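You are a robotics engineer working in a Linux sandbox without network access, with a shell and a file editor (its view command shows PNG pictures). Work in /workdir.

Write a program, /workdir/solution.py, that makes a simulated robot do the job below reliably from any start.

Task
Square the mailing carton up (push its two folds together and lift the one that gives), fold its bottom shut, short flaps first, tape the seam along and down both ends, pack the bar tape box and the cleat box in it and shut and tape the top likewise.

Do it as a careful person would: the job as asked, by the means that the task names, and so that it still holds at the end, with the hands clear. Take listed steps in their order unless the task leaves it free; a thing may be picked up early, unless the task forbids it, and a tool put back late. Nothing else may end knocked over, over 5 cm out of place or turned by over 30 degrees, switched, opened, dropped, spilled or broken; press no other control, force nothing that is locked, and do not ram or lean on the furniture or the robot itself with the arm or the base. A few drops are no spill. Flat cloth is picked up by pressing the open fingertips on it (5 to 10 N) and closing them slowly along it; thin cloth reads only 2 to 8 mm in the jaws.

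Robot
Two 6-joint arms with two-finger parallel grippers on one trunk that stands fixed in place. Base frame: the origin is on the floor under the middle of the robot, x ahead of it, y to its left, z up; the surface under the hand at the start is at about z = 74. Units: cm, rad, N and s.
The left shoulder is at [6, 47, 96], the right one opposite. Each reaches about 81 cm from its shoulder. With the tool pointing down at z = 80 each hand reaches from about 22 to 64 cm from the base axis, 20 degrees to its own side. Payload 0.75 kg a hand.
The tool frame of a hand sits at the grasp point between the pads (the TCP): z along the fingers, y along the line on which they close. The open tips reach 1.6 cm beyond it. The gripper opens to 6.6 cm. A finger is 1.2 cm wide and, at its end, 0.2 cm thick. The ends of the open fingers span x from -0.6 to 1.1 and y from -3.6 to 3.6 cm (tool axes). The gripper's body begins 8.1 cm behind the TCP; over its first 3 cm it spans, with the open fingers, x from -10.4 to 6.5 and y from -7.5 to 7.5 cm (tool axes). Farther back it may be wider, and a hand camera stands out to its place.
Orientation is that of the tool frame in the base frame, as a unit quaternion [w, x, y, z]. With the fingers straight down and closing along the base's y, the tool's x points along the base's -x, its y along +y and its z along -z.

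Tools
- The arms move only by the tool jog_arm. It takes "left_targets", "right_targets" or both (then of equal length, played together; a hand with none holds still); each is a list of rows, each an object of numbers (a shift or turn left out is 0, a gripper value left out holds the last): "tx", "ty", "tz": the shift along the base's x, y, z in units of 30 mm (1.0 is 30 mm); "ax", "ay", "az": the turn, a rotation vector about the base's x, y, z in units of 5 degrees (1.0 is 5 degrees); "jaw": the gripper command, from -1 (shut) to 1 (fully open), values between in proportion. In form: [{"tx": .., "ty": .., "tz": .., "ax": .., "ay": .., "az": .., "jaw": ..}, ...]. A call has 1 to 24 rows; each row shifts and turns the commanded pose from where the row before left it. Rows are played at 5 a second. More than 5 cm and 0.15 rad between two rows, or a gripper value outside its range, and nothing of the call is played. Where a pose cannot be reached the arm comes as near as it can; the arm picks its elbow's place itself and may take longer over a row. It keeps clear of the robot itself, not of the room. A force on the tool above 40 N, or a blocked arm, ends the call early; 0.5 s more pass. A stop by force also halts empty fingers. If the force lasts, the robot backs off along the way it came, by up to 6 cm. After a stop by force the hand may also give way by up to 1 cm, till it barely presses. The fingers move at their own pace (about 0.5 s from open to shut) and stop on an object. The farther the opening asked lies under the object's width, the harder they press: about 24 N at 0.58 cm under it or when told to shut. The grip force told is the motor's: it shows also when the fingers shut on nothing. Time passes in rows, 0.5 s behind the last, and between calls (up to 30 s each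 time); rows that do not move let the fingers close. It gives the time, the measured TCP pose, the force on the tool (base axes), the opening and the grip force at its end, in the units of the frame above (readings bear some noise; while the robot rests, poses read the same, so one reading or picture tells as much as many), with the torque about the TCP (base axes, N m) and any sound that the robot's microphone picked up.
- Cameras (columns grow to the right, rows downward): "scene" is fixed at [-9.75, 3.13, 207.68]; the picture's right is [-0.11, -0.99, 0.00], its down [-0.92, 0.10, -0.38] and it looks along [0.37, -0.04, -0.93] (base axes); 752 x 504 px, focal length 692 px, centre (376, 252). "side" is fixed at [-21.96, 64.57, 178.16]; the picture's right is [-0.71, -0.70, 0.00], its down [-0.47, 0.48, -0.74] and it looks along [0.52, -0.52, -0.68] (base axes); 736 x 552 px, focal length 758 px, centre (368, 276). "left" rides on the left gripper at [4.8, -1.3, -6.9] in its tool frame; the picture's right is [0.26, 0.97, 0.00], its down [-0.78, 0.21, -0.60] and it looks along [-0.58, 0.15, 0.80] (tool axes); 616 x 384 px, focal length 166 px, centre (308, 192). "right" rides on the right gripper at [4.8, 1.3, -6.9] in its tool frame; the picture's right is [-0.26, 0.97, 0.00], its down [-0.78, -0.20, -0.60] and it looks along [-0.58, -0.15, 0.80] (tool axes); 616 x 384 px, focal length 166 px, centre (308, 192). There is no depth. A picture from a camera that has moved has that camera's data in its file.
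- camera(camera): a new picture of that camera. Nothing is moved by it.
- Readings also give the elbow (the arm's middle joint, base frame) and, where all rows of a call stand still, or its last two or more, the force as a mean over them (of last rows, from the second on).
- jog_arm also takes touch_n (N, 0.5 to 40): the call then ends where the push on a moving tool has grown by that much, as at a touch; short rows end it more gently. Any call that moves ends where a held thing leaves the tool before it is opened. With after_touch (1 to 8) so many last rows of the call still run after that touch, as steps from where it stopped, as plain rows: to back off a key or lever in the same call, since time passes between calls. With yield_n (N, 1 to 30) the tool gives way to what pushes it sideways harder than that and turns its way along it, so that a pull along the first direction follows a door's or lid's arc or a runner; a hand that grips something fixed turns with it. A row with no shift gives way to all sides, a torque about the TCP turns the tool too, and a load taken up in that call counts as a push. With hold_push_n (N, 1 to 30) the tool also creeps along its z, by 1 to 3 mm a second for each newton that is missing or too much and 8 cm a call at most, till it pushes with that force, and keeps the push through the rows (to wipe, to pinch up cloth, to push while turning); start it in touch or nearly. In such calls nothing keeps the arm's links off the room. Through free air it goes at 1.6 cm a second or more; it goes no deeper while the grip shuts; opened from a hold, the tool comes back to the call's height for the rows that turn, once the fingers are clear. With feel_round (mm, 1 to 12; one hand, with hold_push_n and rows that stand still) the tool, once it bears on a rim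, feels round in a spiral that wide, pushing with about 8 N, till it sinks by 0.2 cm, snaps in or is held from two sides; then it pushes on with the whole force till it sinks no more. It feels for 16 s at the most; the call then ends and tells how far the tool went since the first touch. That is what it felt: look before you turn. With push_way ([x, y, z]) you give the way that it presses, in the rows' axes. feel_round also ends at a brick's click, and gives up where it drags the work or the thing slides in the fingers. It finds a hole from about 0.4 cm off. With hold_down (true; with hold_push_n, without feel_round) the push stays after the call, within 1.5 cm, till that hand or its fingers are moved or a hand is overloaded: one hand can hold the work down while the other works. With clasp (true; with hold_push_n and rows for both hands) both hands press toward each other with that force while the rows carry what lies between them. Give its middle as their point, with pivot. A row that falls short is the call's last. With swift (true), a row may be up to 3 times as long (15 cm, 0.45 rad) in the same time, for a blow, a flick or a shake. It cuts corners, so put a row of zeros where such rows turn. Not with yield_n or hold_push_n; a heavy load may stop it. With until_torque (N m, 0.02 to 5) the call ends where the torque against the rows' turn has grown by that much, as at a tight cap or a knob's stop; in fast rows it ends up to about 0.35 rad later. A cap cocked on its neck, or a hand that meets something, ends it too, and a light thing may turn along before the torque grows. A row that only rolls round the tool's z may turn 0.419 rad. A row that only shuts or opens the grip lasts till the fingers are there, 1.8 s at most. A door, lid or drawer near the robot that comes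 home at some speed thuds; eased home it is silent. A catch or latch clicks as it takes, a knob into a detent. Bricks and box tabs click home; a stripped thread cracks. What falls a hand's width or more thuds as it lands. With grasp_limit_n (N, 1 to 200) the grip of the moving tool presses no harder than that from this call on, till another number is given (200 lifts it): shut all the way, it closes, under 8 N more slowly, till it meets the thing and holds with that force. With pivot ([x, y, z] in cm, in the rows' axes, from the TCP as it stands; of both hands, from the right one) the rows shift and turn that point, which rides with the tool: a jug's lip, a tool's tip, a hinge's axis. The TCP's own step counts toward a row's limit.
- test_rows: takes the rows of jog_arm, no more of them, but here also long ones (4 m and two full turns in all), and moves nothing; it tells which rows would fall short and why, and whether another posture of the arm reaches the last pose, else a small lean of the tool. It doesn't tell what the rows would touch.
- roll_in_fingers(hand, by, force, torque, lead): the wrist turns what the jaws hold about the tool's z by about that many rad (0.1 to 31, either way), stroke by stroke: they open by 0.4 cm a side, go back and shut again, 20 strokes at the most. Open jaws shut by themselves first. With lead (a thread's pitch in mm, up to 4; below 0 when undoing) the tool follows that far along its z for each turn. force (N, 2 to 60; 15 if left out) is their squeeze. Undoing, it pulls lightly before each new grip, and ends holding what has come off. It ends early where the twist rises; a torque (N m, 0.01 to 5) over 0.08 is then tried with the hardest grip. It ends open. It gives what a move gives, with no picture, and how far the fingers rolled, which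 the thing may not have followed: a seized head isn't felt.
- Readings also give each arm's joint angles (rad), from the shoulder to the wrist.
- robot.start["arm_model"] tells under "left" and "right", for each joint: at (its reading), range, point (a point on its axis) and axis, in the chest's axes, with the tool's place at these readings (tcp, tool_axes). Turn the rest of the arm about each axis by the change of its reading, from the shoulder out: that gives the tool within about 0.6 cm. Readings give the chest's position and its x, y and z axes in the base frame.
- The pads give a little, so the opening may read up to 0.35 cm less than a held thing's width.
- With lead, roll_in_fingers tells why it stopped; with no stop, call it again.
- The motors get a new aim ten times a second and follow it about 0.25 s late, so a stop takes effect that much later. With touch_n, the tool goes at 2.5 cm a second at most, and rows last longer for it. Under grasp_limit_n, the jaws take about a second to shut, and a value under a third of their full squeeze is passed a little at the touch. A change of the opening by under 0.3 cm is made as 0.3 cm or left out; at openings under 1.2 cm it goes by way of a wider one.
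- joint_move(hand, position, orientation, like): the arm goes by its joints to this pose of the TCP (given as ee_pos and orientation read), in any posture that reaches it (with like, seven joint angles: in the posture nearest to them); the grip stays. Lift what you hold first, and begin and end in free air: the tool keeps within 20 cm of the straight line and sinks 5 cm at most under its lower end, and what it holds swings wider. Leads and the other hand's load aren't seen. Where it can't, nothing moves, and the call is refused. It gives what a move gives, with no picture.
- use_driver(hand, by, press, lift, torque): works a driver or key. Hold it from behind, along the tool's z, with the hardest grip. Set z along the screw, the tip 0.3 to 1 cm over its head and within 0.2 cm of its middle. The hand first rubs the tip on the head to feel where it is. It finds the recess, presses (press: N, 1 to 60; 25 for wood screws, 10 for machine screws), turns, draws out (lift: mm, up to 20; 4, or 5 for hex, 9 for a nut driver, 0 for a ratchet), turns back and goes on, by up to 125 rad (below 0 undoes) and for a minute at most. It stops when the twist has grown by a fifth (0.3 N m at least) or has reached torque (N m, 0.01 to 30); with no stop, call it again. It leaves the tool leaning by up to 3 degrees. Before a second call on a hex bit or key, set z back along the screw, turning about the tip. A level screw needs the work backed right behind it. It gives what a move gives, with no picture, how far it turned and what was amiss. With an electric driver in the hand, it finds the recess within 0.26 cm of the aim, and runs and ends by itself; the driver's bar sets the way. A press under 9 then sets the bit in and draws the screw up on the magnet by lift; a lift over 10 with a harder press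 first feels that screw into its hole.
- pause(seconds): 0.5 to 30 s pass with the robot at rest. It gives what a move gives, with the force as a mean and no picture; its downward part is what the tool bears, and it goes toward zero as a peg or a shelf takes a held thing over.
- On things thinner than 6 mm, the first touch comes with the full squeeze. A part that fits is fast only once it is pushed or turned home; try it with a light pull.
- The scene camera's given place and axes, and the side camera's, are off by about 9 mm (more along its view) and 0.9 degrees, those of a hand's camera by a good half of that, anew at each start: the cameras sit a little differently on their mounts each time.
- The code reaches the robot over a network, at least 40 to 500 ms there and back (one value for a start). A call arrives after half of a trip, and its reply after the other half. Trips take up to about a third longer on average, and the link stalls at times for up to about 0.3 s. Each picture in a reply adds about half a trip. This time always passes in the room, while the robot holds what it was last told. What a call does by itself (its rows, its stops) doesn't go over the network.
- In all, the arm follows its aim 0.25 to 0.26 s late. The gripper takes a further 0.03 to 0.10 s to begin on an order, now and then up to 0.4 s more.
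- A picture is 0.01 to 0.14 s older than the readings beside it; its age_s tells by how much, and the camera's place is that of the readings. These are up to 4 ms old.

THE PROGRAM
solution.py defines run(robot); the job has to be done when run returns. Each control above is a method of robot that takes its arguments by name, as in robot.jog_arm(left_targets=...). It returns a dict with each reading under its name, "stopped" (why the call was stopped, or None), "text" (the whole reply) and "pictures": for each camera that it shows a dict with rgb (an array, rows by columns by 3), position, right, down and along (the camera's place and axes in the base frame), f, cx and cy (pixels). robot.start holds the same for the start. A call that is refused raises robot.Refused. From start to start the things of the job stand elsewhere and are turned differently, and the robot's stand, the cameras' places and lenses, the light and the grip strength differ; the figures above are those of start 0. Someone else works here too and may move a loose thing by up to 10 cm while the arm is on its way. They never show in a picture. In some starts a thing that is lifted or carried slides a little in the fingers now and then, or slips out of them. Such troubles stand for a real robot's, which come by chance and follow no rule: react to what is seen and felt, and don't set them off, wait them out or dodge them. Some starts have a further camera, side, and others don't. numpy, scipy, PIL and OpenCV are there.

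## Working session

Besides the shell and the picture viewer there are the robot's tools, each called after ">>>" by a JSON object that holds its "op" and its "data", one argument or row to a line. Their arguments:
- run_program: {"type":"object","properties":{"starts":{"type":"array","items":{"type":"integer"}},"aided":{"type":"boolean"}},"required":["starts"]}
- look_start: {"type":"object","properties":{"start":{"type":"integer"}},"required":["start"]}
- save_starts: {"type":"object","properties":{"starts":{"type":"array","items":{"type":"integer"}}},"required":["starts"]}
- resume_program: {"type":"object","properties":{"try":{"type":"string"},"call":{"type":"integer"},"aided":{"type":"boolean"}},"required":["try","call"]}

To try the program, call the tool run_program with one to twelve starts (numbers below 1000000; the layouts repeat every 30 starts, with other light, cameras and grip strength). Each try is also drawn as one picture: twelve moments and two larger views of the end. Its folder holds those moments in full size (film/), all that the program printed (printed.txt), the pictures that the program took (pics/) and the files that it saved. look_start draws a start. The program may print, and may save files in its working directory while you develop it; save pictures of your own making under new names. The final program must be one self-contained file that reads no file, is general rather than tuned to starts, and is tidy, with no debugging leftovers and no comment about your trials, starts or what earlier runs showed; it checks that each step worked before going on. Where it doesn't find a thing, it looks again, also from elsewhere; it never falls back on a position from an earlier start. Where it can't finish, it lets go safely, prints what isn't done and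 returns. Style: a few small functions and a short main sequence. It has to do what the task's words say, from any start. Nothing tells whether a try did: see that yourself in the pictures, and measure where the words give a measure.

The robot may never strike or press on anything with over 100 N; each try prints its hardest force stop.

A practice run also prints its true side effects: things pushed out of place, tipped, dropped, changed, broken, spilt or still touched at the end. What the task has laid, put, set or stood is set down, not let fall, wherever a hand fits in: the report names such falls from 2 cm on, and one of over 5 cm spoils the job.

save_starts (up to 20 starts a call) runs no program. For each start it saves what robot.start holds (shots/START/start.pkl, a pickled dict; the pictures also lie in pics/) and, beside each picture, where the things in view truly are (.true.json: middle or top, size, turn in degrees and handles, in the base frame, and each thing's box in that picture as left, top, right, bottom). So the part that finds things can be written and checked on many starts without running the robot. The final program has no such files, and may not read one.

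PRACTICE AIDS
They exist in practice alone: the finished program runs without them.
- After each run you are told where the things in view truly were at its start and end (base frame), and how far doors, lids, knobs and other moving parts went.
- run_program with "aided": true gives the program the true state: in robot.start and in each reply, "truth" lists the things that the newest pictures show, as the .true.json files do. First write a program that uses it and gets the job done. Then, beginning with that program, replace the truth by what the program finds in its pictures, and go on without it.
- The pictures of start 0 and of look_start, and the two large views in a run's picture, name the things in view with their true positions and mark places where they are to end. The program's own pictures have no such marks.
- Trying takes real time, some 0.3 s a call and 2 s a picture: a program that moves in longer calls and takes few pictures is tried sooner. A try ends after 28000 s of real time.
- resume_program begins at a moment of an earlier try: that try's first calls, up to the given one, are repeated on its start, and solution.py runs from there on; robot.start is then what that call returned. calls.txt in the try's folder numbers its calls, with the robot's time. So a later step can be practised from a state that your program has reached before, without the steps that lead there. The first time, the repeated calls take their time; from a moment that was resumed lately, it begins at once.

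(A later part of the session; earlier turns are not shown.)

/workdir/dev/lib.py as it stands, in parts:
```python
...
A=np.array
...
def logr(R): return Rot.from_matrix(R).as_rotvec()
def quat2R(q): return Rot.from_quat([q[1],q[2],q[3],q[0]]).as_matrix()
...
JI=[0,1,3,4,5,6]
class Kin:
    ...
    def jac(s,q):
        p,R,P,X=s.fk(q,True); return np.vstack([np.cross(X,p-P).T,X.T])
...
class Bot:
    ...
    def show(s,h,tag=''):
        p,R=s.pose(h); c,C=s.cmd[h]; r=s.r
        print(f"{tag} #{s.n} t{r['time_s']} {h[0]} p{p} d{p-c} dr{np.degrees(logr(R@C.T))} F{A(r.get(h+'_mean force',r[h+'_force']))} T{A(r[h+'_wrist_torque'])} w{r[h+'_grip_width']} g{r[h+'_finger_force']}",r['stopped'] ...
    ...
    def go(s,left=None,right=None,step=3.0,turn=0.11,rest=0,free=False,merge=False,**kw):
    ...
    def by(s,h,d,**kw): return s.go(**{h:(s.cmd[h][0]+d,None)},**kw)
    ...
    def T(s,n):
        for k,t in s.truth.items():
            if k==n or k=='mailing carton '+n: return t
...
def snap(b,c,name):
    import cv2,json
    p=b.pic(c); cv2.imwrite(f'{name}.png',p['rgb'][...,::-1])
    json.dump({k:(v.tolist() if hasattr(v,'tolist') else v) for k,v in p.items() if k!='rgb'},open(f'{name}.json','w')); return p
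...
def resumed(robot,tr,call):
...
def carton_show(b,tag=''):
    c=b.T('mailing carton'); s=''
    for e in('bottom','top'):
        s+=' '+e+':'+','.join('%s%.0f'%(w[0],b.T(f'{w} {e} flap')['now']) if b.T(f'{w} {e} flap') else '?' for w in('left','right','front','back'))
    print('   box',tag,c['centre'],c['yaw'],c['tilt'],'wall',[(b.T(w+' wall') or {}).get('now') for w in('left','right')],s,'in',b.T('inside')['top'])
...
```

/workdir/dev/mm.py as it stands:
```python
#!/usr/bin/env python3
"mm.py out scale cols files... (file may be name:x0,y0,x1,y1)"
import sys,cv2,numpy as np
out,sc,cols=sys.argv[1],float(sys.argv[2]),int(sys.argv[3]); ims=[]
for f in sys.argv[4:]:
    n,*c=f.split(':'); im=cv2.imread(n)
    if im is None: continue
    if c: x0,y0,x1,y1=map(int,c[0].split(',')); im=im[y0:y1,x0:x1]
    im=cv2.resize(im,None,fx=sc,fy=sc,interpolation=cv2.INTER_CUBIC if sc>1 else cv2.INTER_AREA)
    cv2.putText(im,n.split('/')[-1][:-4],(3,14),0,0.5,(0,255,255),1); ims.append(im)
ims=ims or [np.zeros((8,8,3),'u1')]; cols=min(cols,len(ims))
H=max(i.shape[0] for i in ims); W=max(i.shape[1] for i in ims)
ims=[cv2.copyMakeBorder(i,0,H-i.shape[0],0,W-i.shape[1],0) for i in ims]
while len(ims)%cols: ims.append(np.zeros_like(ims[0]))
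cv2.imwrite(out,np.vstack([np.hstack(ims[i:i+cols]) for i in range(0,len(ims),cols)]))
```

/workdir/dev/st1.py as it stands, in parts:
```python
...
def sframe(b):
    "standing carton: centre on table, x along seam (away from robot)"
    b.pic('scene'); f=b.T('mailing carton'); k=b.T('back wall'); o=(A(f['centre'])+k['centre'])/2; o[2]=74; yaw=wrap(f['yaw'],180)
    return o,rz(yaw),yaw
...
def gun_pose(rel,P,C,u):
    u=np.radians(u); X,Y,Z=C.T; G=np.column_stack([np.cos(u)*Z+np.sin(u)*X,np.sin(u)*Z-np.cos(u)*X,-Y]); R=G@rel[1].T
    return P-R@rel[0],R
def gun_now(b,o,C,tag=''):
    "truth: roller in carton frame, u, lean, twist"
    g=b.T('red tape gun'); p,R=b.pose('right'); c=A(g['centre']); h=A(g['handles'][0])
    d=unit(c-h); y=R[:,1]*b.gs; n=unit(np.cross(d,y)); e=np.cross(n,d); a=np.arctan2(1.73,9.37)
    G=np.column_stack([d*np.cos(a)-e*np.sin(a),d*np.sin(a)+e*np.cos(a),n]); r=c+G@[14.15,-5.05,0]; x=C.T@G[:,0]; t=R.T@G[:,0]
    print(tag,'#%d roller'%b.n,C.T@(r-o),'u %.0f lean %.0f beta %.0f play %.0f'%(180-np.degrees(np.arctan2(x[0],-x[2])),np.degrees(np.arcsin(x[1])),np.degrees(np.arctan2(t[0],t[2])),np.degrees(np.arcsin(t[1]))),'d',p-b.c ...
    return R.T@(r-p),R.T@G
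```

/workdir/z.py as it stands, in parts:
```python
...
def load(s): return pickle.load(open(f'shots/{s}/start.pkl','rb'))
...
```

```bash
cd /workdir; d=$(dev/last); cat $d/log.txt; python3 dev/mm.py m.png 2 3 $d/s{0,1,2,3,4,5}.png:300,70,540,290
```

```text
 #246 roller [ 7.22  0.89 21.02] u 164 lean 2 beta 34 play 1 d [0. 0. 0.] F [-7.9 -3.3 -8.9] w 2.17 
0 #249 roller [14.55  0.01 12.89] u 167 lean 0 beta 34 play 1 d [-0.25  0.02 -0.1 ] F [ 0.48  1.13 -0.15] w 2.17 
   box  [40.2, -27.4, 86.1] -4.0 90 wall [92.5, 92.5]  bottom:l90,r90,f90,b90 top:l0,r-0,f2,b-0 in [40.7, -20.2, 90.6]
1 #252 roller [13.59  0.11 11.94] u 169 lean 0 beta 34 play 1 d [-0.09  0.09 -0.65] F [13.61  4.83  0.05] w 2.17 
   box  [40.2, -27.4, 86.1] -4.0 90 wall [92.5, 92.5]  bottom:l90,r90,f90,b90 top:l0,r-0,f2,b-0 in [40.7, -20.2, 90.6]
2 #255 roller [11.59 -0.59 12.54] u 165 lean -0 beta 34 play -0 d [ 0.52 -0.65 -0.12] F [15.34  4.48 -0.98] w 2.17 
   box  [40.1, -27.4, 86.1] -4.0 90 wall [92.5, 92.5]  bottom:l90,r90,f90,b90 top:l0,r-0,f2,b-0 in [40.6, -20.3, 90.6]
3 #258 roller [11.5  -0.72 15.19] u 163 lean -1 beta 34 play -0 d [ 0.53 -0.53 -0.38] F [ 5.24 -0.42 -9.33] w 2.17 
   box  [40.0, -27.5, 86.2] -4.0 90 wall [92.5, 92.5]  bottom:l90,r90,f90,b90 top:l0,r-0,f2,b-0 in [40.5, -20.3, 90.6]
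4 #261 roller [ 7.68  0.02 18.63] u 148 lean 0 beta 34 play 0 d [-0.16  0.03  0.64] F [7.26 3.79 1.83] w 2.17 
   box  [40.0, -27.5, 86.1] -4.0 90 wall [92.4, 92.5]  bottom:l90,r90,f90,b90 top:l0,r-0,f2,b-0 in [40.6, -20.3, 90.6]
5 #264 roller [ 2.39 -0.64 18.62] u 144 lean -1 beta 36 play 1 d [-0.26  0.08  0.83] F [5.93 4.92 1.1 ] w 2.17 
   box  [40.0, -27.5, 86.1] -4.0 90 wall [92.4, 92.5]  bottom:l90,r90,f90,b90 top:l0,r-0,f2,b-0 in [40.6, -20.3, 90.6]
```

View /workdir/m.png

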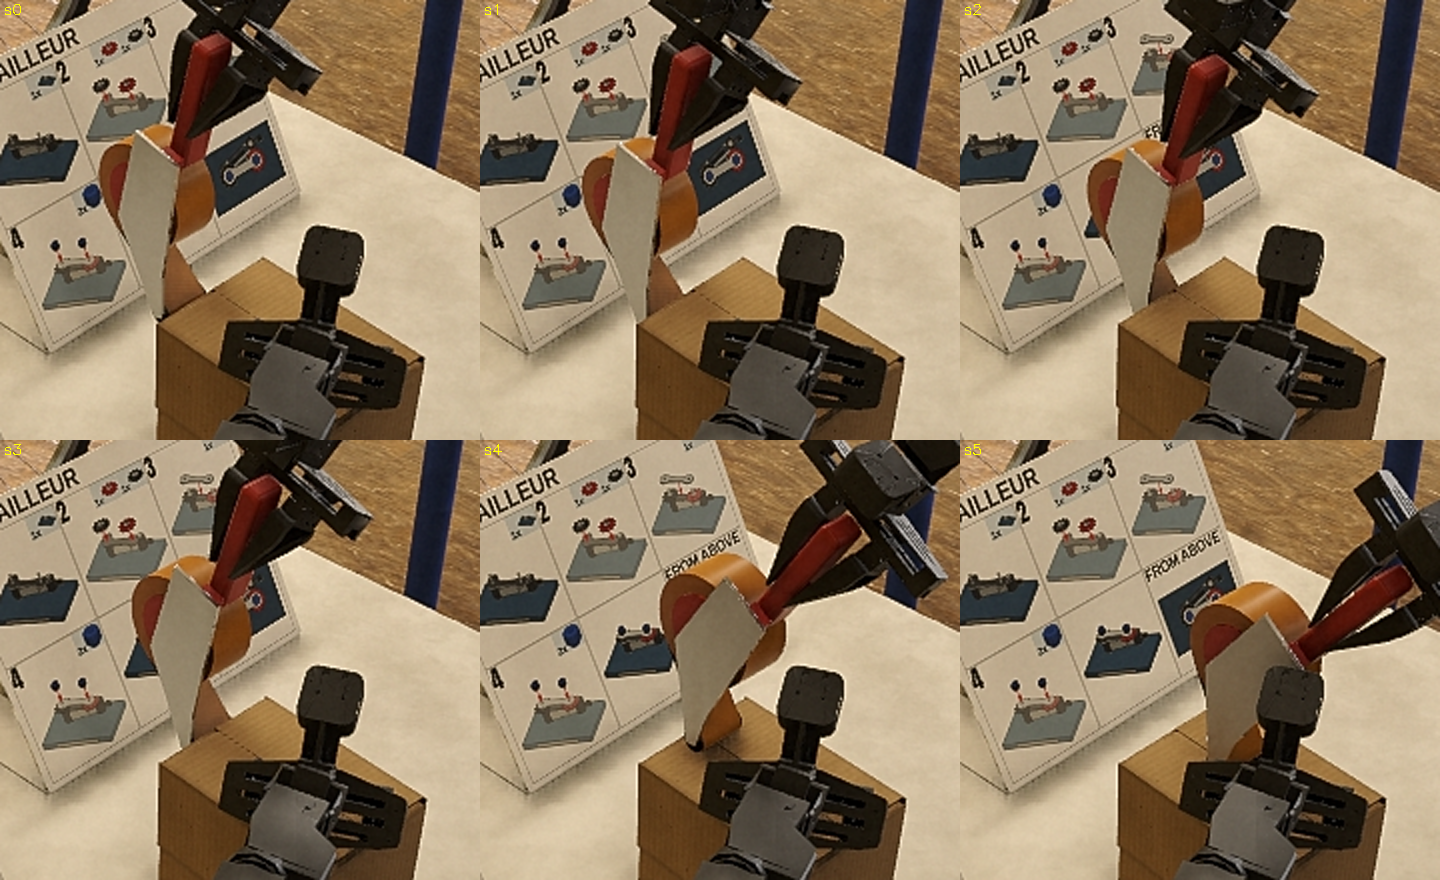

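```bash
cd /workdir; d=$(dev/last); python3 dev/mm.py m.png 3.3 3 $d/c{2,4,5}.png:400,110,545,290 $d/s4.png:370,170,515,290 $d/s5.png:370,170,515,290 start0/pics/000_scene.png:245,100,390,220
```

```text
(no output)
```

View /workdir/m.png

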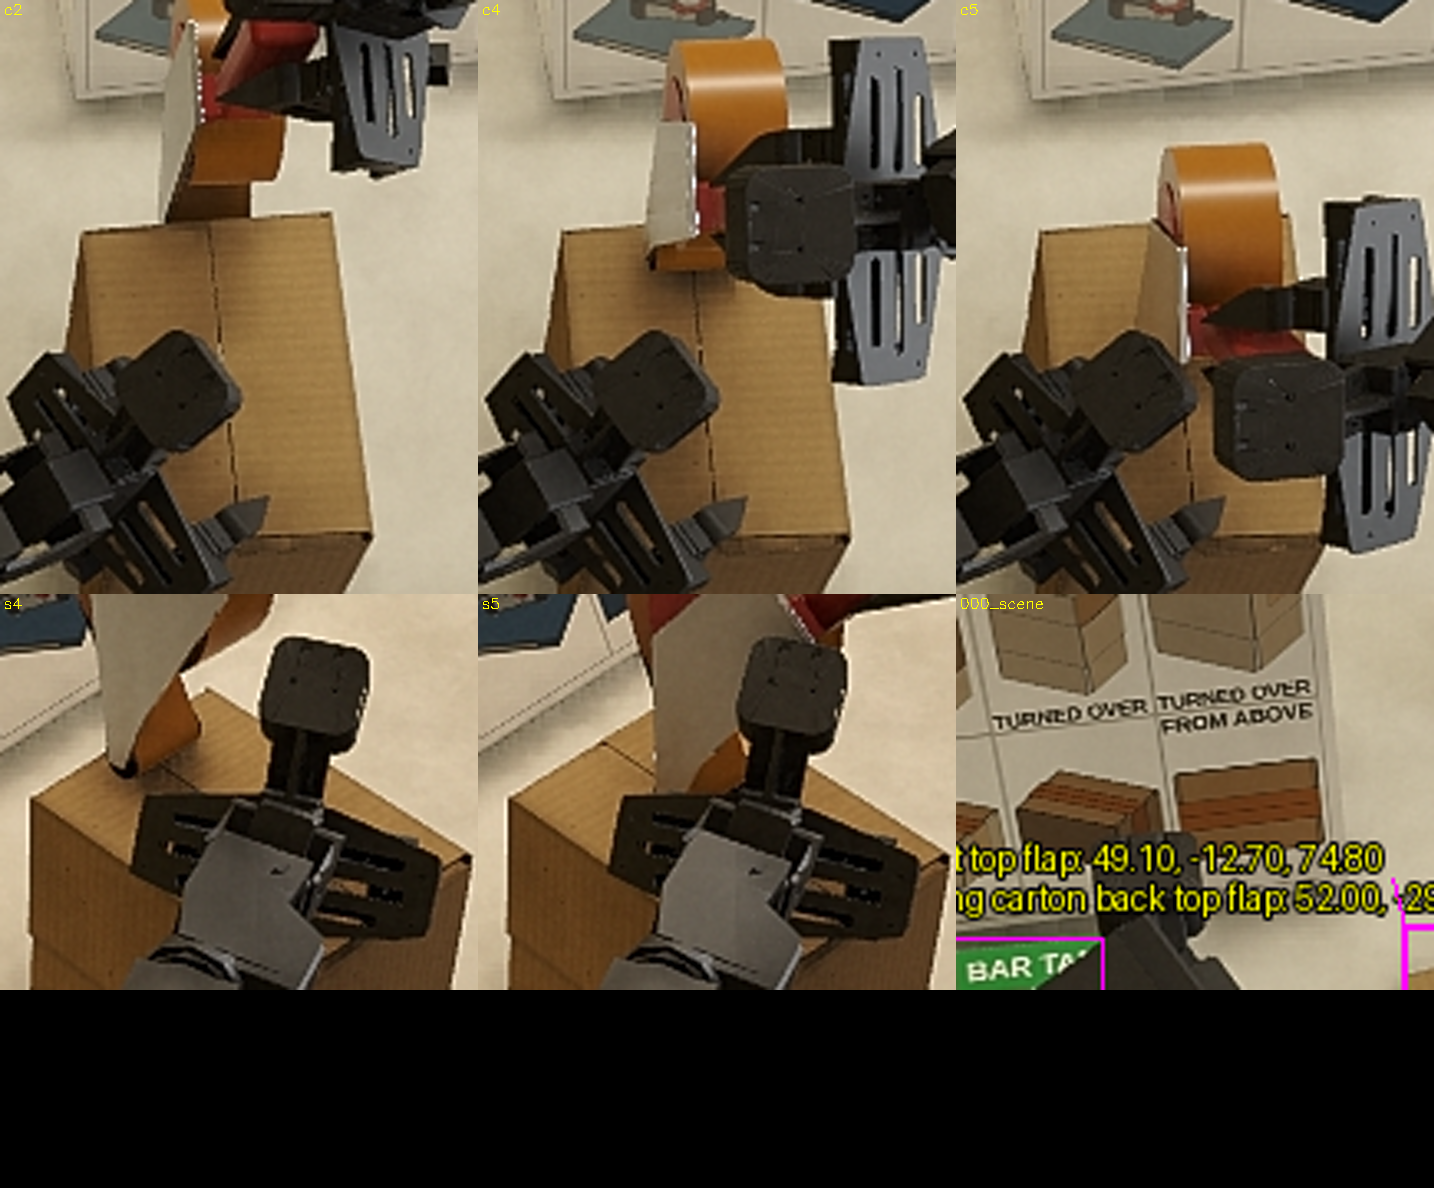

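```bash
cd /workdir; python3 - <<'E'
import pickle
L=pickle.load(open('/workdir/runs/044_start0/log.pkl','rb'))
print(L[-3]['text'][:1500])
print({k for r in L for k in r})
for i,r in enumerate(L):
    for k in r:
        if 'sound' in k or 'hear' in k: print(i,k,r[k])
E
cat > solution.py <<'E'
import sys; sys.path.insert(0,'/workdir/dev')
from st1 import *
@main
def run(robot,B):
    b=resumed(robot,'044',264); B.append(b); b.gs=-1
    o,C,yaw=sframe(b); rel=gun_now(b,o,C)
    def to(*L,step=1,**kw): b.go(right=[gun_pose(rel,o+C@[X,0,z],C,u) for X,z,u in L],step=step,turn=0.05,rest=2,**kw)
    def see(n): snap(b,'side','s%d'%n); r=gun_now(b,o,C,n); return r
    to((2.4,21,143),(9,21,140),step=2)
    to((9,15.5,140)); see(0); to((3,15.5,140)); see(1); to((3,21,140)); see(2)
    to((3,15.5,140),(9,15.5,140)); see(3); to((9,22,140)); see(4)
    to((9,21,172)); to((9,15.5,172),(3,15.5,172)); see(5); to((3,22,172)); see(6); to((9,22,120),step=2); to((9,16,120),(5,16,120)); see(7); to((5,22,130)); see(8); carton_show(b)
E
python3 dev/dry.py 0 | tail -1
```

```text
time_s: 552.2
left_ee_pos: [35.34, -18.55, 93.33]
left_orientation: [0.395, 0.468, 0.751, -0.247]
left_force: [0.4, 0.1, 11.2]
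left_mean force: [0.02, 0.5, 11.78]
left_wrist_torque: [-0.2, 0.17, -0.05]
left_grip_width: 6.58
left_finger_force: 0.1
left_joint angles: [1.161, 0.834, 0.0, 0.974, -0.101, 0.368, 0.12]
left_elbow: [16.5, 22.99, 111.71]
right_ee_pos: [32.25, -18.08, 112.51]
right_orientation: [-0.411, 0.69, -0.595, 0.033]
right_force: [6.2, 4.0, 1.2]
right_mean force: [5.93, 4.92, 1.1]
right_wrist_torque: [0.05, 0.17, 0.04]
right_grip_width: 2.17
right_finger_force: 23.9
right_joint angles: [0.867, -0.391, 0.0, 1.972, -0.101, 0.714, -0.805]
right_elbow: [2.21, -51.51, 126.0]
right joints allow a turn about the tool's z of: [3.84, -2.269]
chest position: [-0.0, 0.02, 96.01]
chest axes: [[1.0, 0.0, 0.0001], [0.0, 1.0, -0.0001], [-0.0001, 0.0001, 1.0]]
{'left_wrist_torque', 'text', 'right_elbow', "right joints allow a turn about the tool's z of", 'left_mean force', 'sent', 'right_ee_pos', 'left_ee_pos', "left joints allow a turn about the tool's z of", 'left_force', 'right_mean force', 'right_orientation', 'right_wrist_torque', 'slip', 'left_grip_width', 'left_finger_force', 'left_joint angles', 'right_joint angles', 'chest axes', 'off', 'taken', 'stopped', 'right_finger_force', 'truth', 'chest position', 'left_orientation', 'right_force', 'time_s', 'cmd', 'left_elbow', 'right_grip_width'}
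dry done
```

>>> {"op": "resume_program", "data": {
  "try": "044_start0",
  "call": 264,
  "aided": true
}}

```text
start 0: the program ran to its end; ended at 597 s after 22 calls; force stops 0; side effects: mail carton back bottom is still touched; mail carton front bottom is still touched; mail gun is still touched; picture: runs/045_start0/film.png
truly, at the start (base frame, cm): mailing carton middle [41.3, -16.9, 74.2], turned -82.0 degrees; bar tape box middle [52.0, 17.0, 76.5], turned -90.0 degrees; mailing carton inside top [36.9, -17.6, 81.3], turned -82.0 degrees; cleat box middle [36.8, 11.1, 75.5], turned -38.0 degrees; mailing carton back wall middle [43.4, -30.7, 75.1], turned to 178.0 degrees (shut 90.0, open 0.0); mailing carton back top flap middle [52.0, -29.5, 75.1], turned to 0.0 degrees (shut 90.0, open 0.0); mailing carton back bottom flap middle [34.9, -32.0, 75.1], turned to 0.0 degrees (shut 90.0, open 0.0); red tape gun middle [47.2, -49.8, 76.9], turned 15.0 degrees; mailing carton front top flap middle [49.9, -15.6, 74.2], turned to 0.0 degrees (shut 90.0, open 0.0); mailing carton left wall middle [40.9, -13.9, 74.8], turned to 2.0 degrees (shut 90.0, open 0.0); mailing carton left top flap middle [49.1, -12.7, 74.8], turned to 0.0 degrees (shut 90.0, open 0.0); mailing carton front bottom flap middle [32.8, -18.2, 74.2], turned to 0.0 degrees (shut 90.0, open 0.0); mailing carton left bottom flap middle [32.8, -15.1, 74.8], turned to 0.0 degrees (shut 90.0, open 0.0); derailleur leaflet middle [78.9, -38.0, 87.3], turned -90.0 degrees
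truly, at the end (base frame, cm): mailing carton middle [34.1, -27.2, 86.1], turned -6.0 degrees; bar tape box middle [47.1, 36.2, 76.5], turned 1.0 degrees; mailing carton inside top [34.9, -20.1, 90.6], turned -6.0 degrees; cleat box middle [33.3, 36.2, 75.5], turned -1.0 degrees; mailing carton back bottom flap middle [34.7, -16.4, 91.2], turned to 89.9 degrees (shut 90.0, open 0.0); mailing carton front bottom flap middle [34.5, -23.7, 91.2], turned to 90.3 degrees (shut 90.0, open 0.0); mailing carton right bottom flap middle [41.2, -20.9, 90.8], turned to 90.0 degrees (shut 90.0, open 0.0); mailing carton left bottom flap middle [28.0, -19.2, 90.8], turned to 90.1 degrees (shut 90.0, open 0.0); mailing carton back wall middle [35.1, -12.9, 86.1], turned to 87.7 degrees (shut 90.0, open 0.0); red tape gun middle [37.5, -20.4, 108.6], turned -5.0 degrees; mailing carton left wall middle [24.5, -19.0, 86.1], turned to 92.3 degrees (shut 90.0, open 0.0); mailing carton back top flap middle [35.1, -12.9, 77.5], turned to -0.1 degrees (shut 90.0, open 0.0); mailing carton left top flap middle [24.5, -19.0, 77.9], turned to 0.0 degrees (shut 90.0, open 0.0)
truly, parts that move: mailing carton back wall turns from 90 (shut) to 0 (open) degrees: 178 at the start, 87.5 to 178 on the way, 87.7 at the end; mailing carton back top flap turns from 90 (shut) to 0 (open) degrees: 0 at the start, -0.5 to 0 on the way, -0.1 at the end; mailing carton back bottom flap turns from 90 (shut) to 0 (open) degrees: 0 at the start, 0 to 90.1 on the way, 89.9 at the end; mailing carton front top flap turns from 90 (shut) to 0 (open) degrees: 0 at the start, 0 to 0 on the way, 0 at the end; mailing carton left wall turns from 90 (shut) to 0 (open) degrees: 2 at the start, 2 to 92.5 on the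 way, 92.3 at the end; mailing carton left top flap turns from 90 (shut) to 0 (open) degrees: 0 at the start, 0 to 0 on the way, 0 at the end; mailing carton front bottom flap turns from 90 (shut) to 0 (open) degrees: 0 at the start, 0 to 90.4 on the way, 90.3 at the end; mailing carton left bottom flap turns from 90 (shut) to 0 (open) degrees: 0 at the start, 0 to 90.2 on the way, 90.1 at the end
```

```bash
cd /workdir; d=$(dev/last); cat $d/log.txt; python3 dev/mm.py m.png 2.6 3 $d/s{0,1,2,3,4,5,6,7,8}.png:360,130,520,270
```

```text
 #265 roller [ 2.48 -0.53 18.62] u 144 lean -1 beta 36 play 1 d [-0.26  0.08  0.83] F [5.93 4.92 1.1 ] w 2.17 
0 #268 roller [11.1  -0.15 17.77] u 135 lean 1 beta 36 play -2 d [ 0.21 -0.39  1.08] F [3.5  1.88 2.74] w 2.2 
1 #270 roller [ 5.51 -0.51 17.87] u 134 lean 0 beta 36 play -2 d [ 0.29 -0.44  1.1 ] F [ 9.88  4.47 -0.19] w 2.26 
2 #272 roller [ 2.35 -1.58 21.1 ] u 141 lean -4 beta 40 play 2 d [-0.49  0.08  0.22] F [-0.06  0.08 -9.37] w 2.17 
3 #274 roller [ 8.22 -0.26 15.11] u 141 lean -0 beta 36 play 2 d [-0.65 -0.06 -0.15] F [-6.51 -3.45 -6.28] w 2.17 
4 #276 roller [ 8.69  0.29 21.79] u 140 lean 1 beta 36 play 2 d [-0.33  0.13 -0.09] F [-0.44 -0.01 -9.35] w 2.17 
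5 #279 roller [ 6.02  0.09 16.06] u 166 lean 1 beta 35 play -3 d [ 0.69 -0.55  0.22] F [14.08  3.9  -0.1 ] w 2.23 
6 #281 roller [ 3.46  1.   22.44] u 171 lean 2 beta 34 play 0 d [0.02 0.15 0.3 ] F [ -8.82  -5.11 -11.86] w 2.17 
7 #284 roller [ 6.08 -1.78 16.96] u 119 lean -2 beta 39 play 1 d [-0.18 -0.39  0.86] F [ 6.49  6.71 -4.21] w 2.17 
8 #286 roller [ 4.62 -0.59 21.5 ] u 131 lean -1 beta 37 play 2 d [-0.53  0.08  0.13] F [-4.67 -4.99 -8.9 ] w 2.17 
   box  [34.1, -27.2, 86.1] -6.0 90 wall [92.3, 92.5]  bottom:l90,r90,f90,b90 top:l0,r-0,f2,b-0 in [34.9, -20.1, 90.6]
```

View /workdir/m.png

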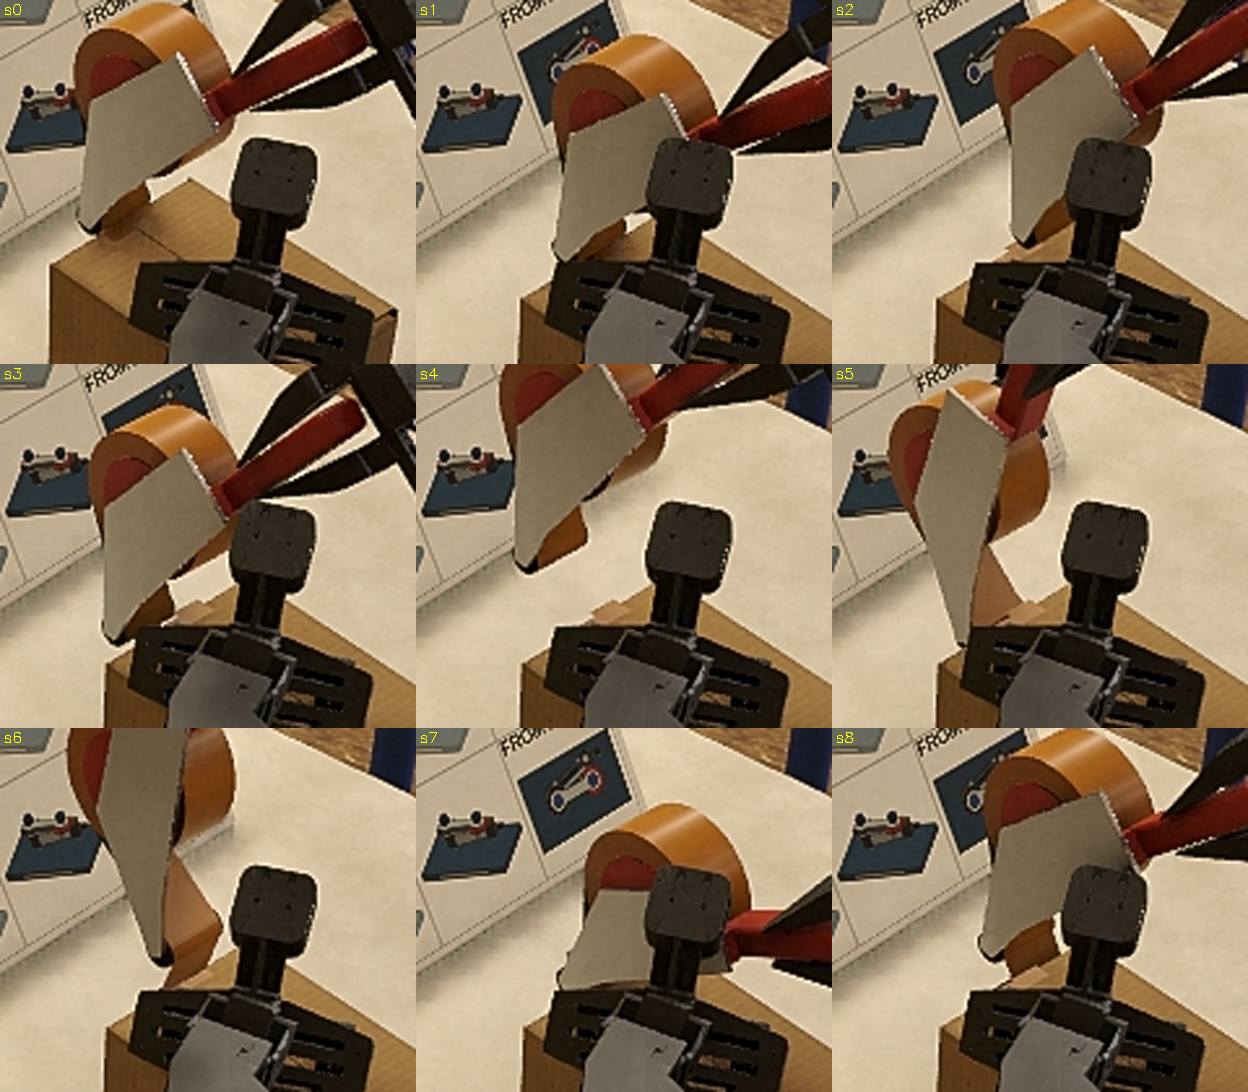

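```bash
cd /workdir; d=$(dev/last); python3 dev/mm.py m.png 5 3 $d/s0.png:375,185,465,245 $d/s{1,2,4,5,6,7,8}.png:390,210,480,270; ls $d/film; cat $d/calls.txt | tail -24 | cut -c1-150
```

```text
00_531s.png
01_531s.png
02_553s.png
03_553s.png
04_553s.png
05_554s.png
06_554s.png
07_584s.png
08_584s.png
09_584s.png
10_597s.png
11_597s.png
263 552.6 s camera
264 553.1 s camera
265 553.6 s camera
266 556.1 s jog_arm
267 558.6 s jog_arm
268 559.0 s camera
269 561.6 s jog_arm
270 562.0 s camera
271 564.7 s jog_arm
272 565.1 s camera
273 568.9 s jog_arm
274 569.3 s camera
275 572.1 s jog_arm
276 572.5 s camera
277 576.6 s jog_arm
278 580.2 s jog_arm
279 580.6 s camera
280 583.6 s jog_arm
281 584.0 s camera
282 589.3 s jog_arm
283 592.6 s jog_arm
284 593.0 s camera
285 596.4 s jog_arm
286 596.8 s camera
```

View /workdir/m.png

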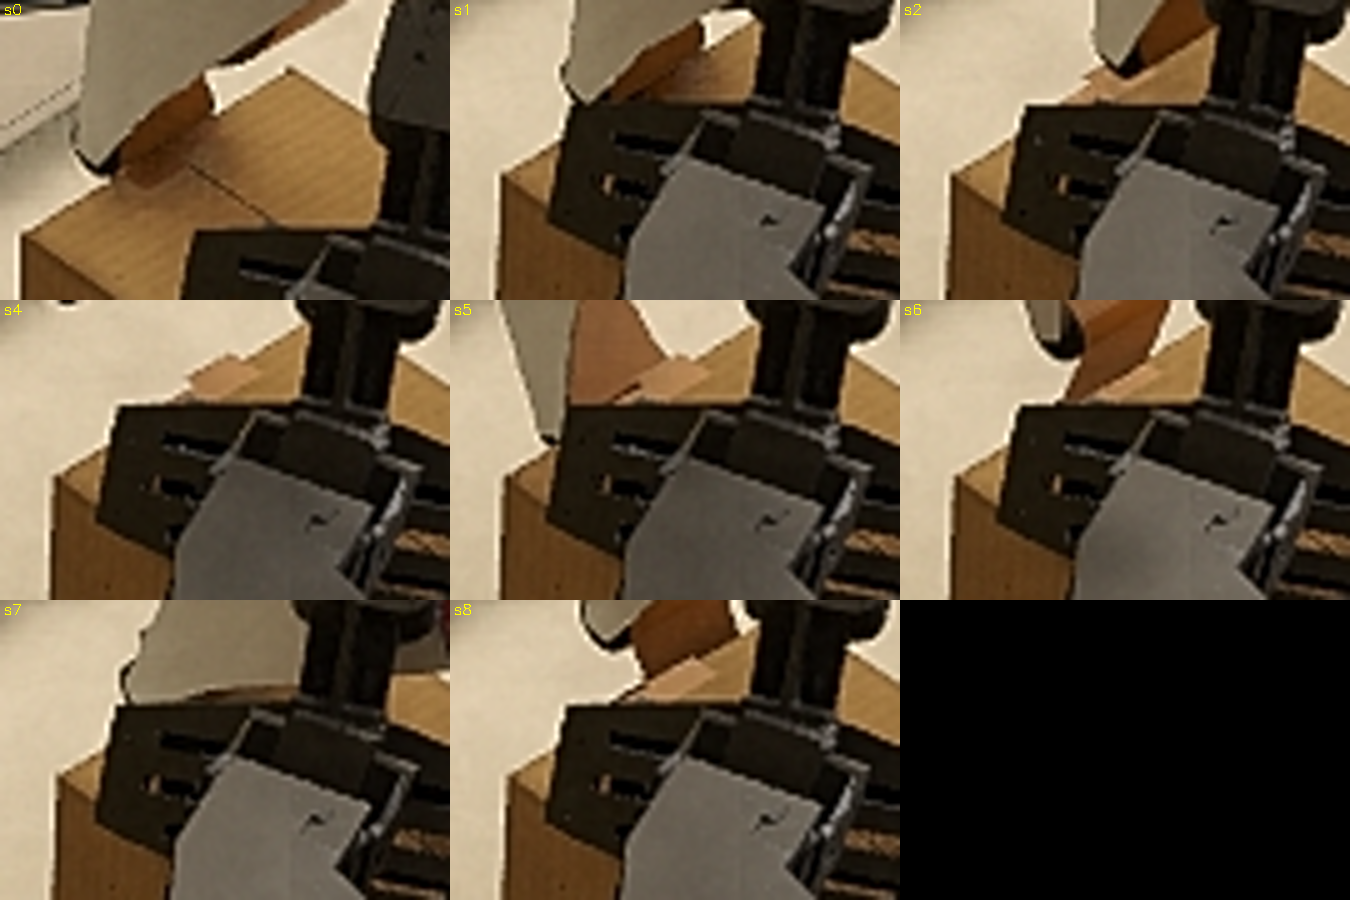

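```bash
cd /workdir
cat > /tmp/kp.py <<'E'
import sys; sys.path.insert(0,'/workdir/dev')
from lib import *
L=pickle.load(open('/workdir/runs/045_start0/log.pkl','rb'))
for h in KIN:
    K=KIN[h]; D=[];T=[];Q=[]
    for i,r in enumerate(L):
        if 'time_s' not in r or 'sent' not in r or i<60: continue
        if h=='right' and i>226: continue
        q=A(r[h+'_joint angles'])[JI]; p=A(r[h+'_ee_pos']); R=quat2R(r[h+'_orientation'])
        P,S=r['sent'][h]; J=K.jac(q)
        dq=np.linalg.solve(J,np.r_[P-p,logr(S@R.T)]) if abs(q[4])>0.25 else None
        if dq is None or np.abs(dq).max()>0.12: continue
        F=A(r.get(h+'_mean force',r[h+'_force'])); tau=J[:3].T@F/100+J[3:].T@A(r[h+'_wrist_torque'])
        D.append(dq);T.append(tau);Q.append(q)
    D=A(D);T=A(T); print(h,len(D))
    for j in range(6):
        a=np.polyfit(T[:,j],D[:,j],1); res=D[:,j]-np.polyval(a,T[:,j])
        print(j,'kp %.1f off %.1f mrad res %.1f mrad; tau rng'%(-1/a[0],a[1]*1e3,res.std()*1e3),np.percentile(T[:,j],[2,25,75,98]),'dq',np.percentile(D[:,j],[2,25,75,98])*1e3)
E
python3 /tmp/kp.py
```

```text
left 119
0 kp 70.8 off 2.7 mrad res 10.6 mrad; tau rng [-1.89 -0.78  0.03  1.16] dq [-16.94  -5.47  18.6   41.05]
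1 kp 233.5 off -1.5 mrad res 7.0 mrad; tau rng [-8.99 -8.38  0.27  2.24] dq [-18.25  -4.21  34.42  45.17]
2 kp 466.8 off -1.8 mrad res 8.4 mrad; tau rng [-5.93 -5.35 -0.56  2.4 ] dq [-20.15  -1.67   9.25  19.23]
3 kp -48.2 off -16.5 mrad res 53.9 mrad; tau rng [-0.41 -0.08  0.25  1.4 ] dq [-93.55 -74.03  22.91 115.92]
4 kp 91.9 off -18.3 mrad res 18.6 mrad; tau rng [-2.11 -1.88  0.36  1.61] dq [-48.71 -40.31   8.73  15.26]
5 kp -4.1 off -0.5 mrad res 49.7 mrad; tau rng [-0.11 -0.04  0.12  0.23] dq [-118.43  -27.01   69.49   91.37]
right 92
0 kp 88.5 off -1.9 mrad res 11.0 mrad; tau rng [-3.09 -0.63  0.28  1.57] dq [-19.11 -11.32  12.26  36.69]
1 kp 171.0 off -19.1 mrad res 18.1 mrad; tau rng [-7.11 -1.61  1.01  2.73] dq [-55.77 -33.51   0.35  29.68]
2 kp 268.7 off 27.3 mrad res 24.4 mrad; tau rng [-5.15 -2.44  1.69  3.6 ] dq [-26.4    9.41  50.98  87.35]
3 kp -188.0 off 23.5 mrad res 24.7 mrad; tau rng [-1.34 -0.21  0.21  1.17] dq [-21.77   8.55  39.12  69.77]
4 kp 623.1 off -33.8 mrad res 29.3 mrad; tau rng [-2.5  -0.52  1.1   2.89] dq [-84.82 -51.88 -13.29  39.03]
5 kp 13.3 off -24.6 mrad res 25.6 mrad; tau rng [-0.4  -0.04  0.06  0.12] dq [-94.53 -35.14  -5.85  15.99]
```

```bash
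cd /workdir; cat > /tmp/kp.py <<'E'
import sys; sys.path.insert(0,'/workdir/dev')
from lib import *
import glob
seen=set(); DD={h:[] for h in KIN}
for f in sorted(glob.glob('/workdir/runs/0[2-4]*/log.pkl')):
  L=pickle.load(open(f,'rb'))
  for h in KIN:
    K=KIN[h]; prev=None
    for i,r in enumerate(L):
        if 'time_s' not in r or 'sent' not in r or 'taken' in r: continue
        key=(h,r['time_s'],tuple(r[h+'_ee_pos']))
        q=A(r[h+'_joint angles'])[JI]; p=A(r[h+'_ee_pos']); R=quat2R(r[h+'_orientation'])
        P,S=r['sent'][h]; J=K.jac(q)
        if abs(q[4])<0.3 or r['stopped']: prev=None; continue
        dq=np.linalg.solve(J,np.r_[P-p,logr(S@R.T)])
        F=A(r.get(h+'_mean force',r[h+'_force'])); tau=J[:3].T@F/100+J[3:].T@A(r[h+'_wrist_torque'])
        if prev and key not in seen and 1e-3<np.abs(q-prev[0]).max()<0.15: DD[h].append(np.r_[dq-prev[1],tau-prev[2]])
        seen.add(key); prev=q,dq,tau
for h in KIN:
    D=A(DD[h]); print(h,len(D))
    for j in range(6):
        x,y=D[:,6+j],D[:,j]; m=np.ones(len(x),bool)
        for _ in range(5):
            a=(x[m]@y[m])/(x[m]@x[m]); res=y-a*x; m=np.abs(res)<2.5*res[m].std()
        print(j,'kp %.1f res %.1f mrad n %d  sd tau %.2f'%(-1/a,res[m].std()*1e3,m.sum(),x[m].std()))
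L=pickle.load(open('/workdir/runs/045_start0/log.pkl','rb')); last=None
for i,r in enumerate(L):
    if 'time_s' not in r or 'sent' not in r or i<170 or 'taken' in r: continue
    h='right'; p=A(r[h+'_ee_pos']); R=quat2R(r[h+'_orientation']); P,S=r['sent'][h]
    if i<250 and i%2: print(i,P-p,np.degrees(logr(S@R.T)),A(r[h+'_force']))
E
python3 /tmp/kp.py
```

```text
left 150
0 kp 1623.6 res 1.1 mrad n 118  sd tau 0.48
1 kp 383.2 res 1.9 mrad n 131  sd tau 1.05
2 kp 316.8 res 1.9 mrad n 132  sd tau 1.73
3 kp 304.0 res 2.9 mrad n 134  sd tau 0.30
4 kp 884.8 res 2.3 mrad n 136  sd tau 0.87
5 kp 46.3 res 3.0 mrad n 133  sd tau 0.10
right 121
0 kp 100.5 res 5.3 mrad n 111  sd tau 0.92
1 kp 246.0 res 4.3 mrad n 101  sd tau 1.54
2 kp 293.1 res 5.4 mrad n 120  sd tau 2.29
3 kp 174.4 res 5.6 mrad n 116  sd tau 0.48
4 kp 867.4 res 4.7 mrad n 114  sd tau 1.23
5 kp 41.0 res 3.7 mrad n 108  sd tau 0.11
175 [-0.26  0.29  0.18] [0.78 0.01 0.92] [-5.4 -7.9 -2. ]
181 [ 0.34 -0.63  0.61] [ 0.59  0.37 -0.27] [ 6.   9.6 -0.6]
183 [ 0.35 -0.57  0.61] [ 0.48  0.37 -0.29] [ 7.2 10.7  0.7]
185 [ 0.31 -0.47  0.63] [ 0.69  0.35 -0.15] [ 4.1  7.8 -0.3]
189 [-0.13  0.31 -0.04] [0.74 0.75 0.37] [-5.6 -8.6  0.9]
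195 [-0.44  0.11  0.09] [ 2.73 -0.33  0.04] [ -8.3 -11.5  -3.5]
197 [-0.15 -0.37  0.98] [ 3.49 -1.05  0.22] [ 6.9 10.4 -0.1]
199 [-0.23 -0.36 -0.54] [0.24 0.99 0.36] [0.6 0.1 2.2]
201 [-0.21 -0.29  0.81] [ 0.97 -0.58 -0.19] [ 0.3 -0.3 -4. ]
205 [-0.35 -0.08 -0.74] [-0.92 -0.08  0.1 ] [ 0.7 -0.5  3.6]
207 [-0.51  0.58 -0.25] [-0.91 -0.68  1.01] [-6.7 -8.5  0.7]
209 [-0.6   0.86 -0.14] [-0.29 -0.43  0.83] [-5.7 -8.5  1.1]
211 [-1.01  0.64 -1.  ] [-1.13  0.39  1.36] [ 2.4 -6.   7.9]
213 [-0.81 -0.36 -1.56] [-1.91  0.34  0.52] [2.  1.3 7.8]
217 [ 0.11 -0.79 -1.38] [-2.21 -0.36 -0.24] [-8.6 -1.5 11.1]
219 [-0.18 -0.58  0.22] [-1.   -1.61 -0.49] [-0.1  0.6 -4.1]
223 [ 0.09 -0.36 -0.47] [0.34 0.1  0.33] [-6.1  0.7 -1.6]
227 [-0.28 -0.61 -0.81] [ 0.38 -1.8  -0.26] [2.9 0.1 2.1]
231 [-0.31 -0.55  1.07] [ 0.58 -4.64 -0.58] [10.4 -1.9 -2.2]
235 [-0.02 -0.19  0.03] [ 0.47 -3.42  0.45] [-12.    0.5  -8.1]
239 [-0.53 -0.13  0.  ] [ 0.57 -3.31  0.16] [-13.5  -0.6 -13.1]
241 [-1.09 -0.39  0.77] [ 0.53 -1.53  1.05] [10.2  4.1  3. ]
249 [-0.9  -0.34  1.64] [ 0.55 -3.13 -0.08] [13.8  6.   1.2]
```

```bash
cd /workdir; cat > solution.py <<'E'
import sys; sys.path.insert(0,'/workdir/dev')
from st1 import *
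@main
def run(robot,B):
    b=resumed(robot,'044',249); B.append(b); b.gs=-1
    o,C,yaw=sframe(b); rel=gun_now(b,o,C)
    def to(*L,step=1,**kw): b.go(right=[gun_pose(rel,o+C@[X,0,z],C,u) for X,z,u in L],step=step,turn=0.05,rest=2,**kw)
    def see(n): snap(b,'side','s%d'%n); r=gun_now(b,o,C,n); carton_show(b); return r
    b.by('left',[0,0,-1.5],step=0.7); b.show('left')
    to((12,12.6,168),(8.5,12.6,168)); see(0)
    to((8.5,16.5,166)); see(1)
    to((8.7,18,165),(7.5,17,163)); see(2)
    to((2,16.8,160)); see(3); print('call',b.n)
    b.by('left',[0,0,6]); see(4); b.by('left',C@[2,6.5,0]); b.by('left',[0,0,-6],step=1); see(5); b.show('left'); print('call',b.n)
    to((-6,16.8,150)); see(6)
    to((-9.5,17,135)); see(7); print('call',b.n)
E
python3 dev/dry.py 0 | tail -1
```

```text
dry done
```

>>> {"op": "resume_program", "data": {
  "try": "044_start0",
  "call": 249,
  "aided": true
}}

```text
start 0: the program ran to its end; ended at 565 s after 19 calls; force stops 0; side effects: mail carton back bottom is still touched; mail gun is still touched; picture: runs/046_start0/film.png
truly, at the start (base frame, cm): mailing carton middle [41.3, -16.9, 74.2], turned -82.0 degrees; bar tape box middle [52.0, 17.0, 76.5], turned -90.0 degrees; mailing carton inside top [36.9, -17.6, 81.3], turned -82.0 degrees; cleat box middle [36.8, 11.1, 75.5], turned -38.0 degrees; mailing carton back wall middle [43.4, -30.7, 75.1], turned to 178.0 degrees (shut 90.0, open 0.0); mailing carton back top flap middle [52.0, -29.5, 75.1], turned to 0.0 degrees (shut 90.0, open 0.0); mailing carton back bottom flap middle [34.9, -32.0, 75.1], turned to 0.0 degrees (shut 90.0, open 0.0); red tape gun middle [47.2, -49.8, 76.9], turned 15.0 degrees; mailing carton front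 top flap middle [49.9, -15.6, 74.2], turned to 0.0 degrees (shut 90.0, open 0.0); mailing carton left wall middle [40.9, -13.9, 74.8], turned to 2.0 degrees (shut 90.0, open 0.0); mailing carton left top flap middle [49.1, -12.7, 74.8], turned to 0.0 degrees (shut 90.0, open 0.0); mailing carton front bottom flap middle [32.8, -18.2, 74.2], turned to 0.0 degrees (shut 90.0, open 0.0); mailing carton left bottom flap middle [32.8, -15.1, 74.8], turned to 0.0 degrees (shut 90.0, open 0.0); derailleur leaflet middle [78.9, -38.0, 87.3], turned -90.0 degrees
truly, at the end (base frame, cm): mailing carton middle [40.1, -27.4, 86.1], turned -4.0 degrees; bar tape box middle [47.1, 36.2, 76.5], turned 1.0 degrees; mailing carton inside top [40.6, -20.3, 90.6], turned -4.0 degrees; cleat box middle [33.3, 36.2, 75.5], turned -1.0 degrees; mailing carton back bottom flap middle [40.2, -16.6, 91.2], turned to 90.3 degrees (shut 90.0, open 0.0); mailing carton back wall middle [40.5, -13.1, 86.1], turned to 87.5 degrees (shut 90.0, open 0.0); mailing carton left bottom flap middle [33.7, -19.6, 90.8], turned to 90.2 degrees (shut 90.0, open 0.0); red tape gun middle [24.8, -19.8, 105.5], turned -7.0 degrees; mailing carton front bottom flap middle [40.3, -23.9, 91.2], turned to 90.3 degrees (shut 90.0, open 0.0); mailing carton right bottom flap middle [46.9, -20.9, 90.8], turned to 90.1 degrees (shut 90.0, open 0.0); mailing carton left wall middle [30.1, -19.5, 86.1], turned to 92.5 degrees (shut 90.0, open 0.0); mailing carton back top flap middle [40.5, -13.1, 77.5], turned to -0.4 degrees (shut 90.0, open 0.0); mailing carton left top flap middle [30.1, -19.5, 77.9], turned to 0.0 degrees (shut 90.0, open 0.0); carton leaflet middle [68.0, 18.4, 87.3], turned -89.0 degrees
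truly, parts that move: mailing carton back wall turns from 90 (shut) to 0 (open) degrees: 178 at the start, 87.5 to 178 on the way, 87.5 at the end; mailing carton back top flap turns from 90 (shut) to 0 (open) degrees: 0 at the start, -0.5 to 0 on the way, -0.4 at the end; mailing carton back bottom flap turns from 90 (shut) to 0 (open) degrees: 0 at the start, 0 to 90.3 on the way, 90.3 at the end; mailing carton front top flap turns from 90 (shut) to 0 (open) degrees: 0 at the start, 0 to 0 on the way, 0 at the end; mailing carton left wall turns from 90 (shut) to 0 (open) degrees: 2 at the start, 2 to 92.5 on the way, 92.5 at the end; mailing carton left top flap turns from 90 (shut) to 0 (open) degrees: 0 at the start, 0 to 0 on the way, 0 at the end; mailing carton front bottom flap turns from 90 (shut) to 0 (open) degrees: 0 at the start, 0 to 90.4 on the way, 90.3 at the end; mailing carton left bottom flap turns from 90 (shut) to 0 (open) degrees: 0 at the start, 0 to 90.2 on the way, 90.2 at the end
```

```bash
cd /workdir; d=$(dev/last); cat $d/log.txt; python3 dev/mm.py m.png 2 4 $d/s{0,1,2,3,4,5,6,7}.png:350,150,540,340
```

```text
 #250 roller [14.49  0.01 12.8 ] u 168 lean 0 beta 34 play 1 d [-0.25  0.02 -0.1 ] F [ 0.48  1.13 -0.15] w 2.17 
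 #251 t538.0 l p[ 35.47 -18.83  93.31] d[ 0.19 -1.    4.22] dr[-4.67 -2.08  0.15] F[ 2.2 -5.5 18.1] T[-0.01  0.24 -0.02] w6.61 g0.1  
0 #253 roller [11.53 -0.55 12.88] u 162 lean 0 beta 34 play -3 d [ 0.78 -0.64  0.06] F [16.42  4.22 -1.34] w 2.23 
   box  [40.1, -27.4, 86.2] -4.0 90 wall [92.5, 92.5]  bottom:l90,r90,f90,b90 top:l0,r-0,f2,b-0 in [40.6, -20.2, 90.7]
1 #255 roller [11.4  -0.67 16.58] u 160 lean -0 beta 34 play -4 d [ 0.69 -0.51 -0.21] F [ 5.81  0.09 -9.14] w 2.26 
   box  [40.0, -27.5, 86.2] -4.0 90 wall [92.5, 92.5]  bottom:l90,r90,f90,b90 top:l0,r-0,f2,b-0 in [40.5, -20.3, 90.7]
2 #257 roller [10.37 -0.04 18.52] u 156 lean 0 beta 34 play -3 d [ 0.37 -0.31  1.05] F [10.73  3.12  4.06] w 2.23 
   box  [40.1, -27.5, 86.1] -4.0 90 wall [92.5, 92.5]  bottom:l90,r90,f90,b90 top:l0,r-0,f2,b-0 in [40.6, -20.3, 90.6]
3 #259 roller [ 4.    0.3  18.56] u 154 lean 1 beta 34 play -2 d [-0.03  0.02  1.47] F [6.6  3.24 5.01] w 2.2 
   box  [40.1, -27.5, 86.1] -4.0 90 wall [92.5, 92.5]  bottom:l90,r90,f90,b90 top:l0,r-0,f2,b-0 in [40.6, -20.3, 90.6]
call 259
4 #261 roller [ 4.    0.31 18.56] u 154 lean 1 beta 34 play -2 d [-0.06  0.02  1.48] F [6.1 2.6 5.2] w 2.2 
   box  [40.1, -27.5, 86.1] -4.0 90 wall [92.5, 92.5]  bottom:l90,r90,f90,b90 top:l0,r-0,f2,b-0 in [40.6, -20.3, 90.6]
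5 #264 roller [ 3.78  0.27 18.54] u 155 lean 0 beta 35 play -2 d [-0.11  0.02  1.46] F [6.2 2.6 3.4] w 2.2 
   box  [40.1, -27.5, 86.1] -4.0 90 wall [92.5, 92.5]  bottom:l90,r90,f90,b90 top:l0,r-0,f2,b-0 in [40.6, -20.3, 90.6]
 #264 t555.9 l p[ 38.78 -12.21  93.3 ] d[ 1.05 -0.73  4.21] dr[-5.18 -1.77  1.6 ] F[ 2.5 -2.  17. ] T[-0.22  0.57 -0.01] w6.61 g0.1  
call 264
6 #266 roller [-4.37 -0.28 18.52] u 145 lean -0 beta 36 play -1 d [-0.19  0.05  1.56] F [4.44 4.09 3.99] w 2.2 
   box  [40.1, -27.4, 86.1] -4.0 90 wall [92.5, 92.5]  bottom:l90,r90,f90,b90 top:l0,r-0,f2,b-0 in [40.6, -20.3, 90.6]
7 #268 roller [-7.99 -1.27 18.52] u 130 lean -2 beta 37 play -1 d [-0.37  0.09  1.22] F [1.56 0.52 3.42] w 2.2 
   box  [40.1, -27.4, 86.1] -4.0 90 wall [92.5, 92.5]  bottom:l90,r90,f90,b90 top:l0,r-0,f2,b-0 in [40.6, -20.3, 90.6]
call 268
```

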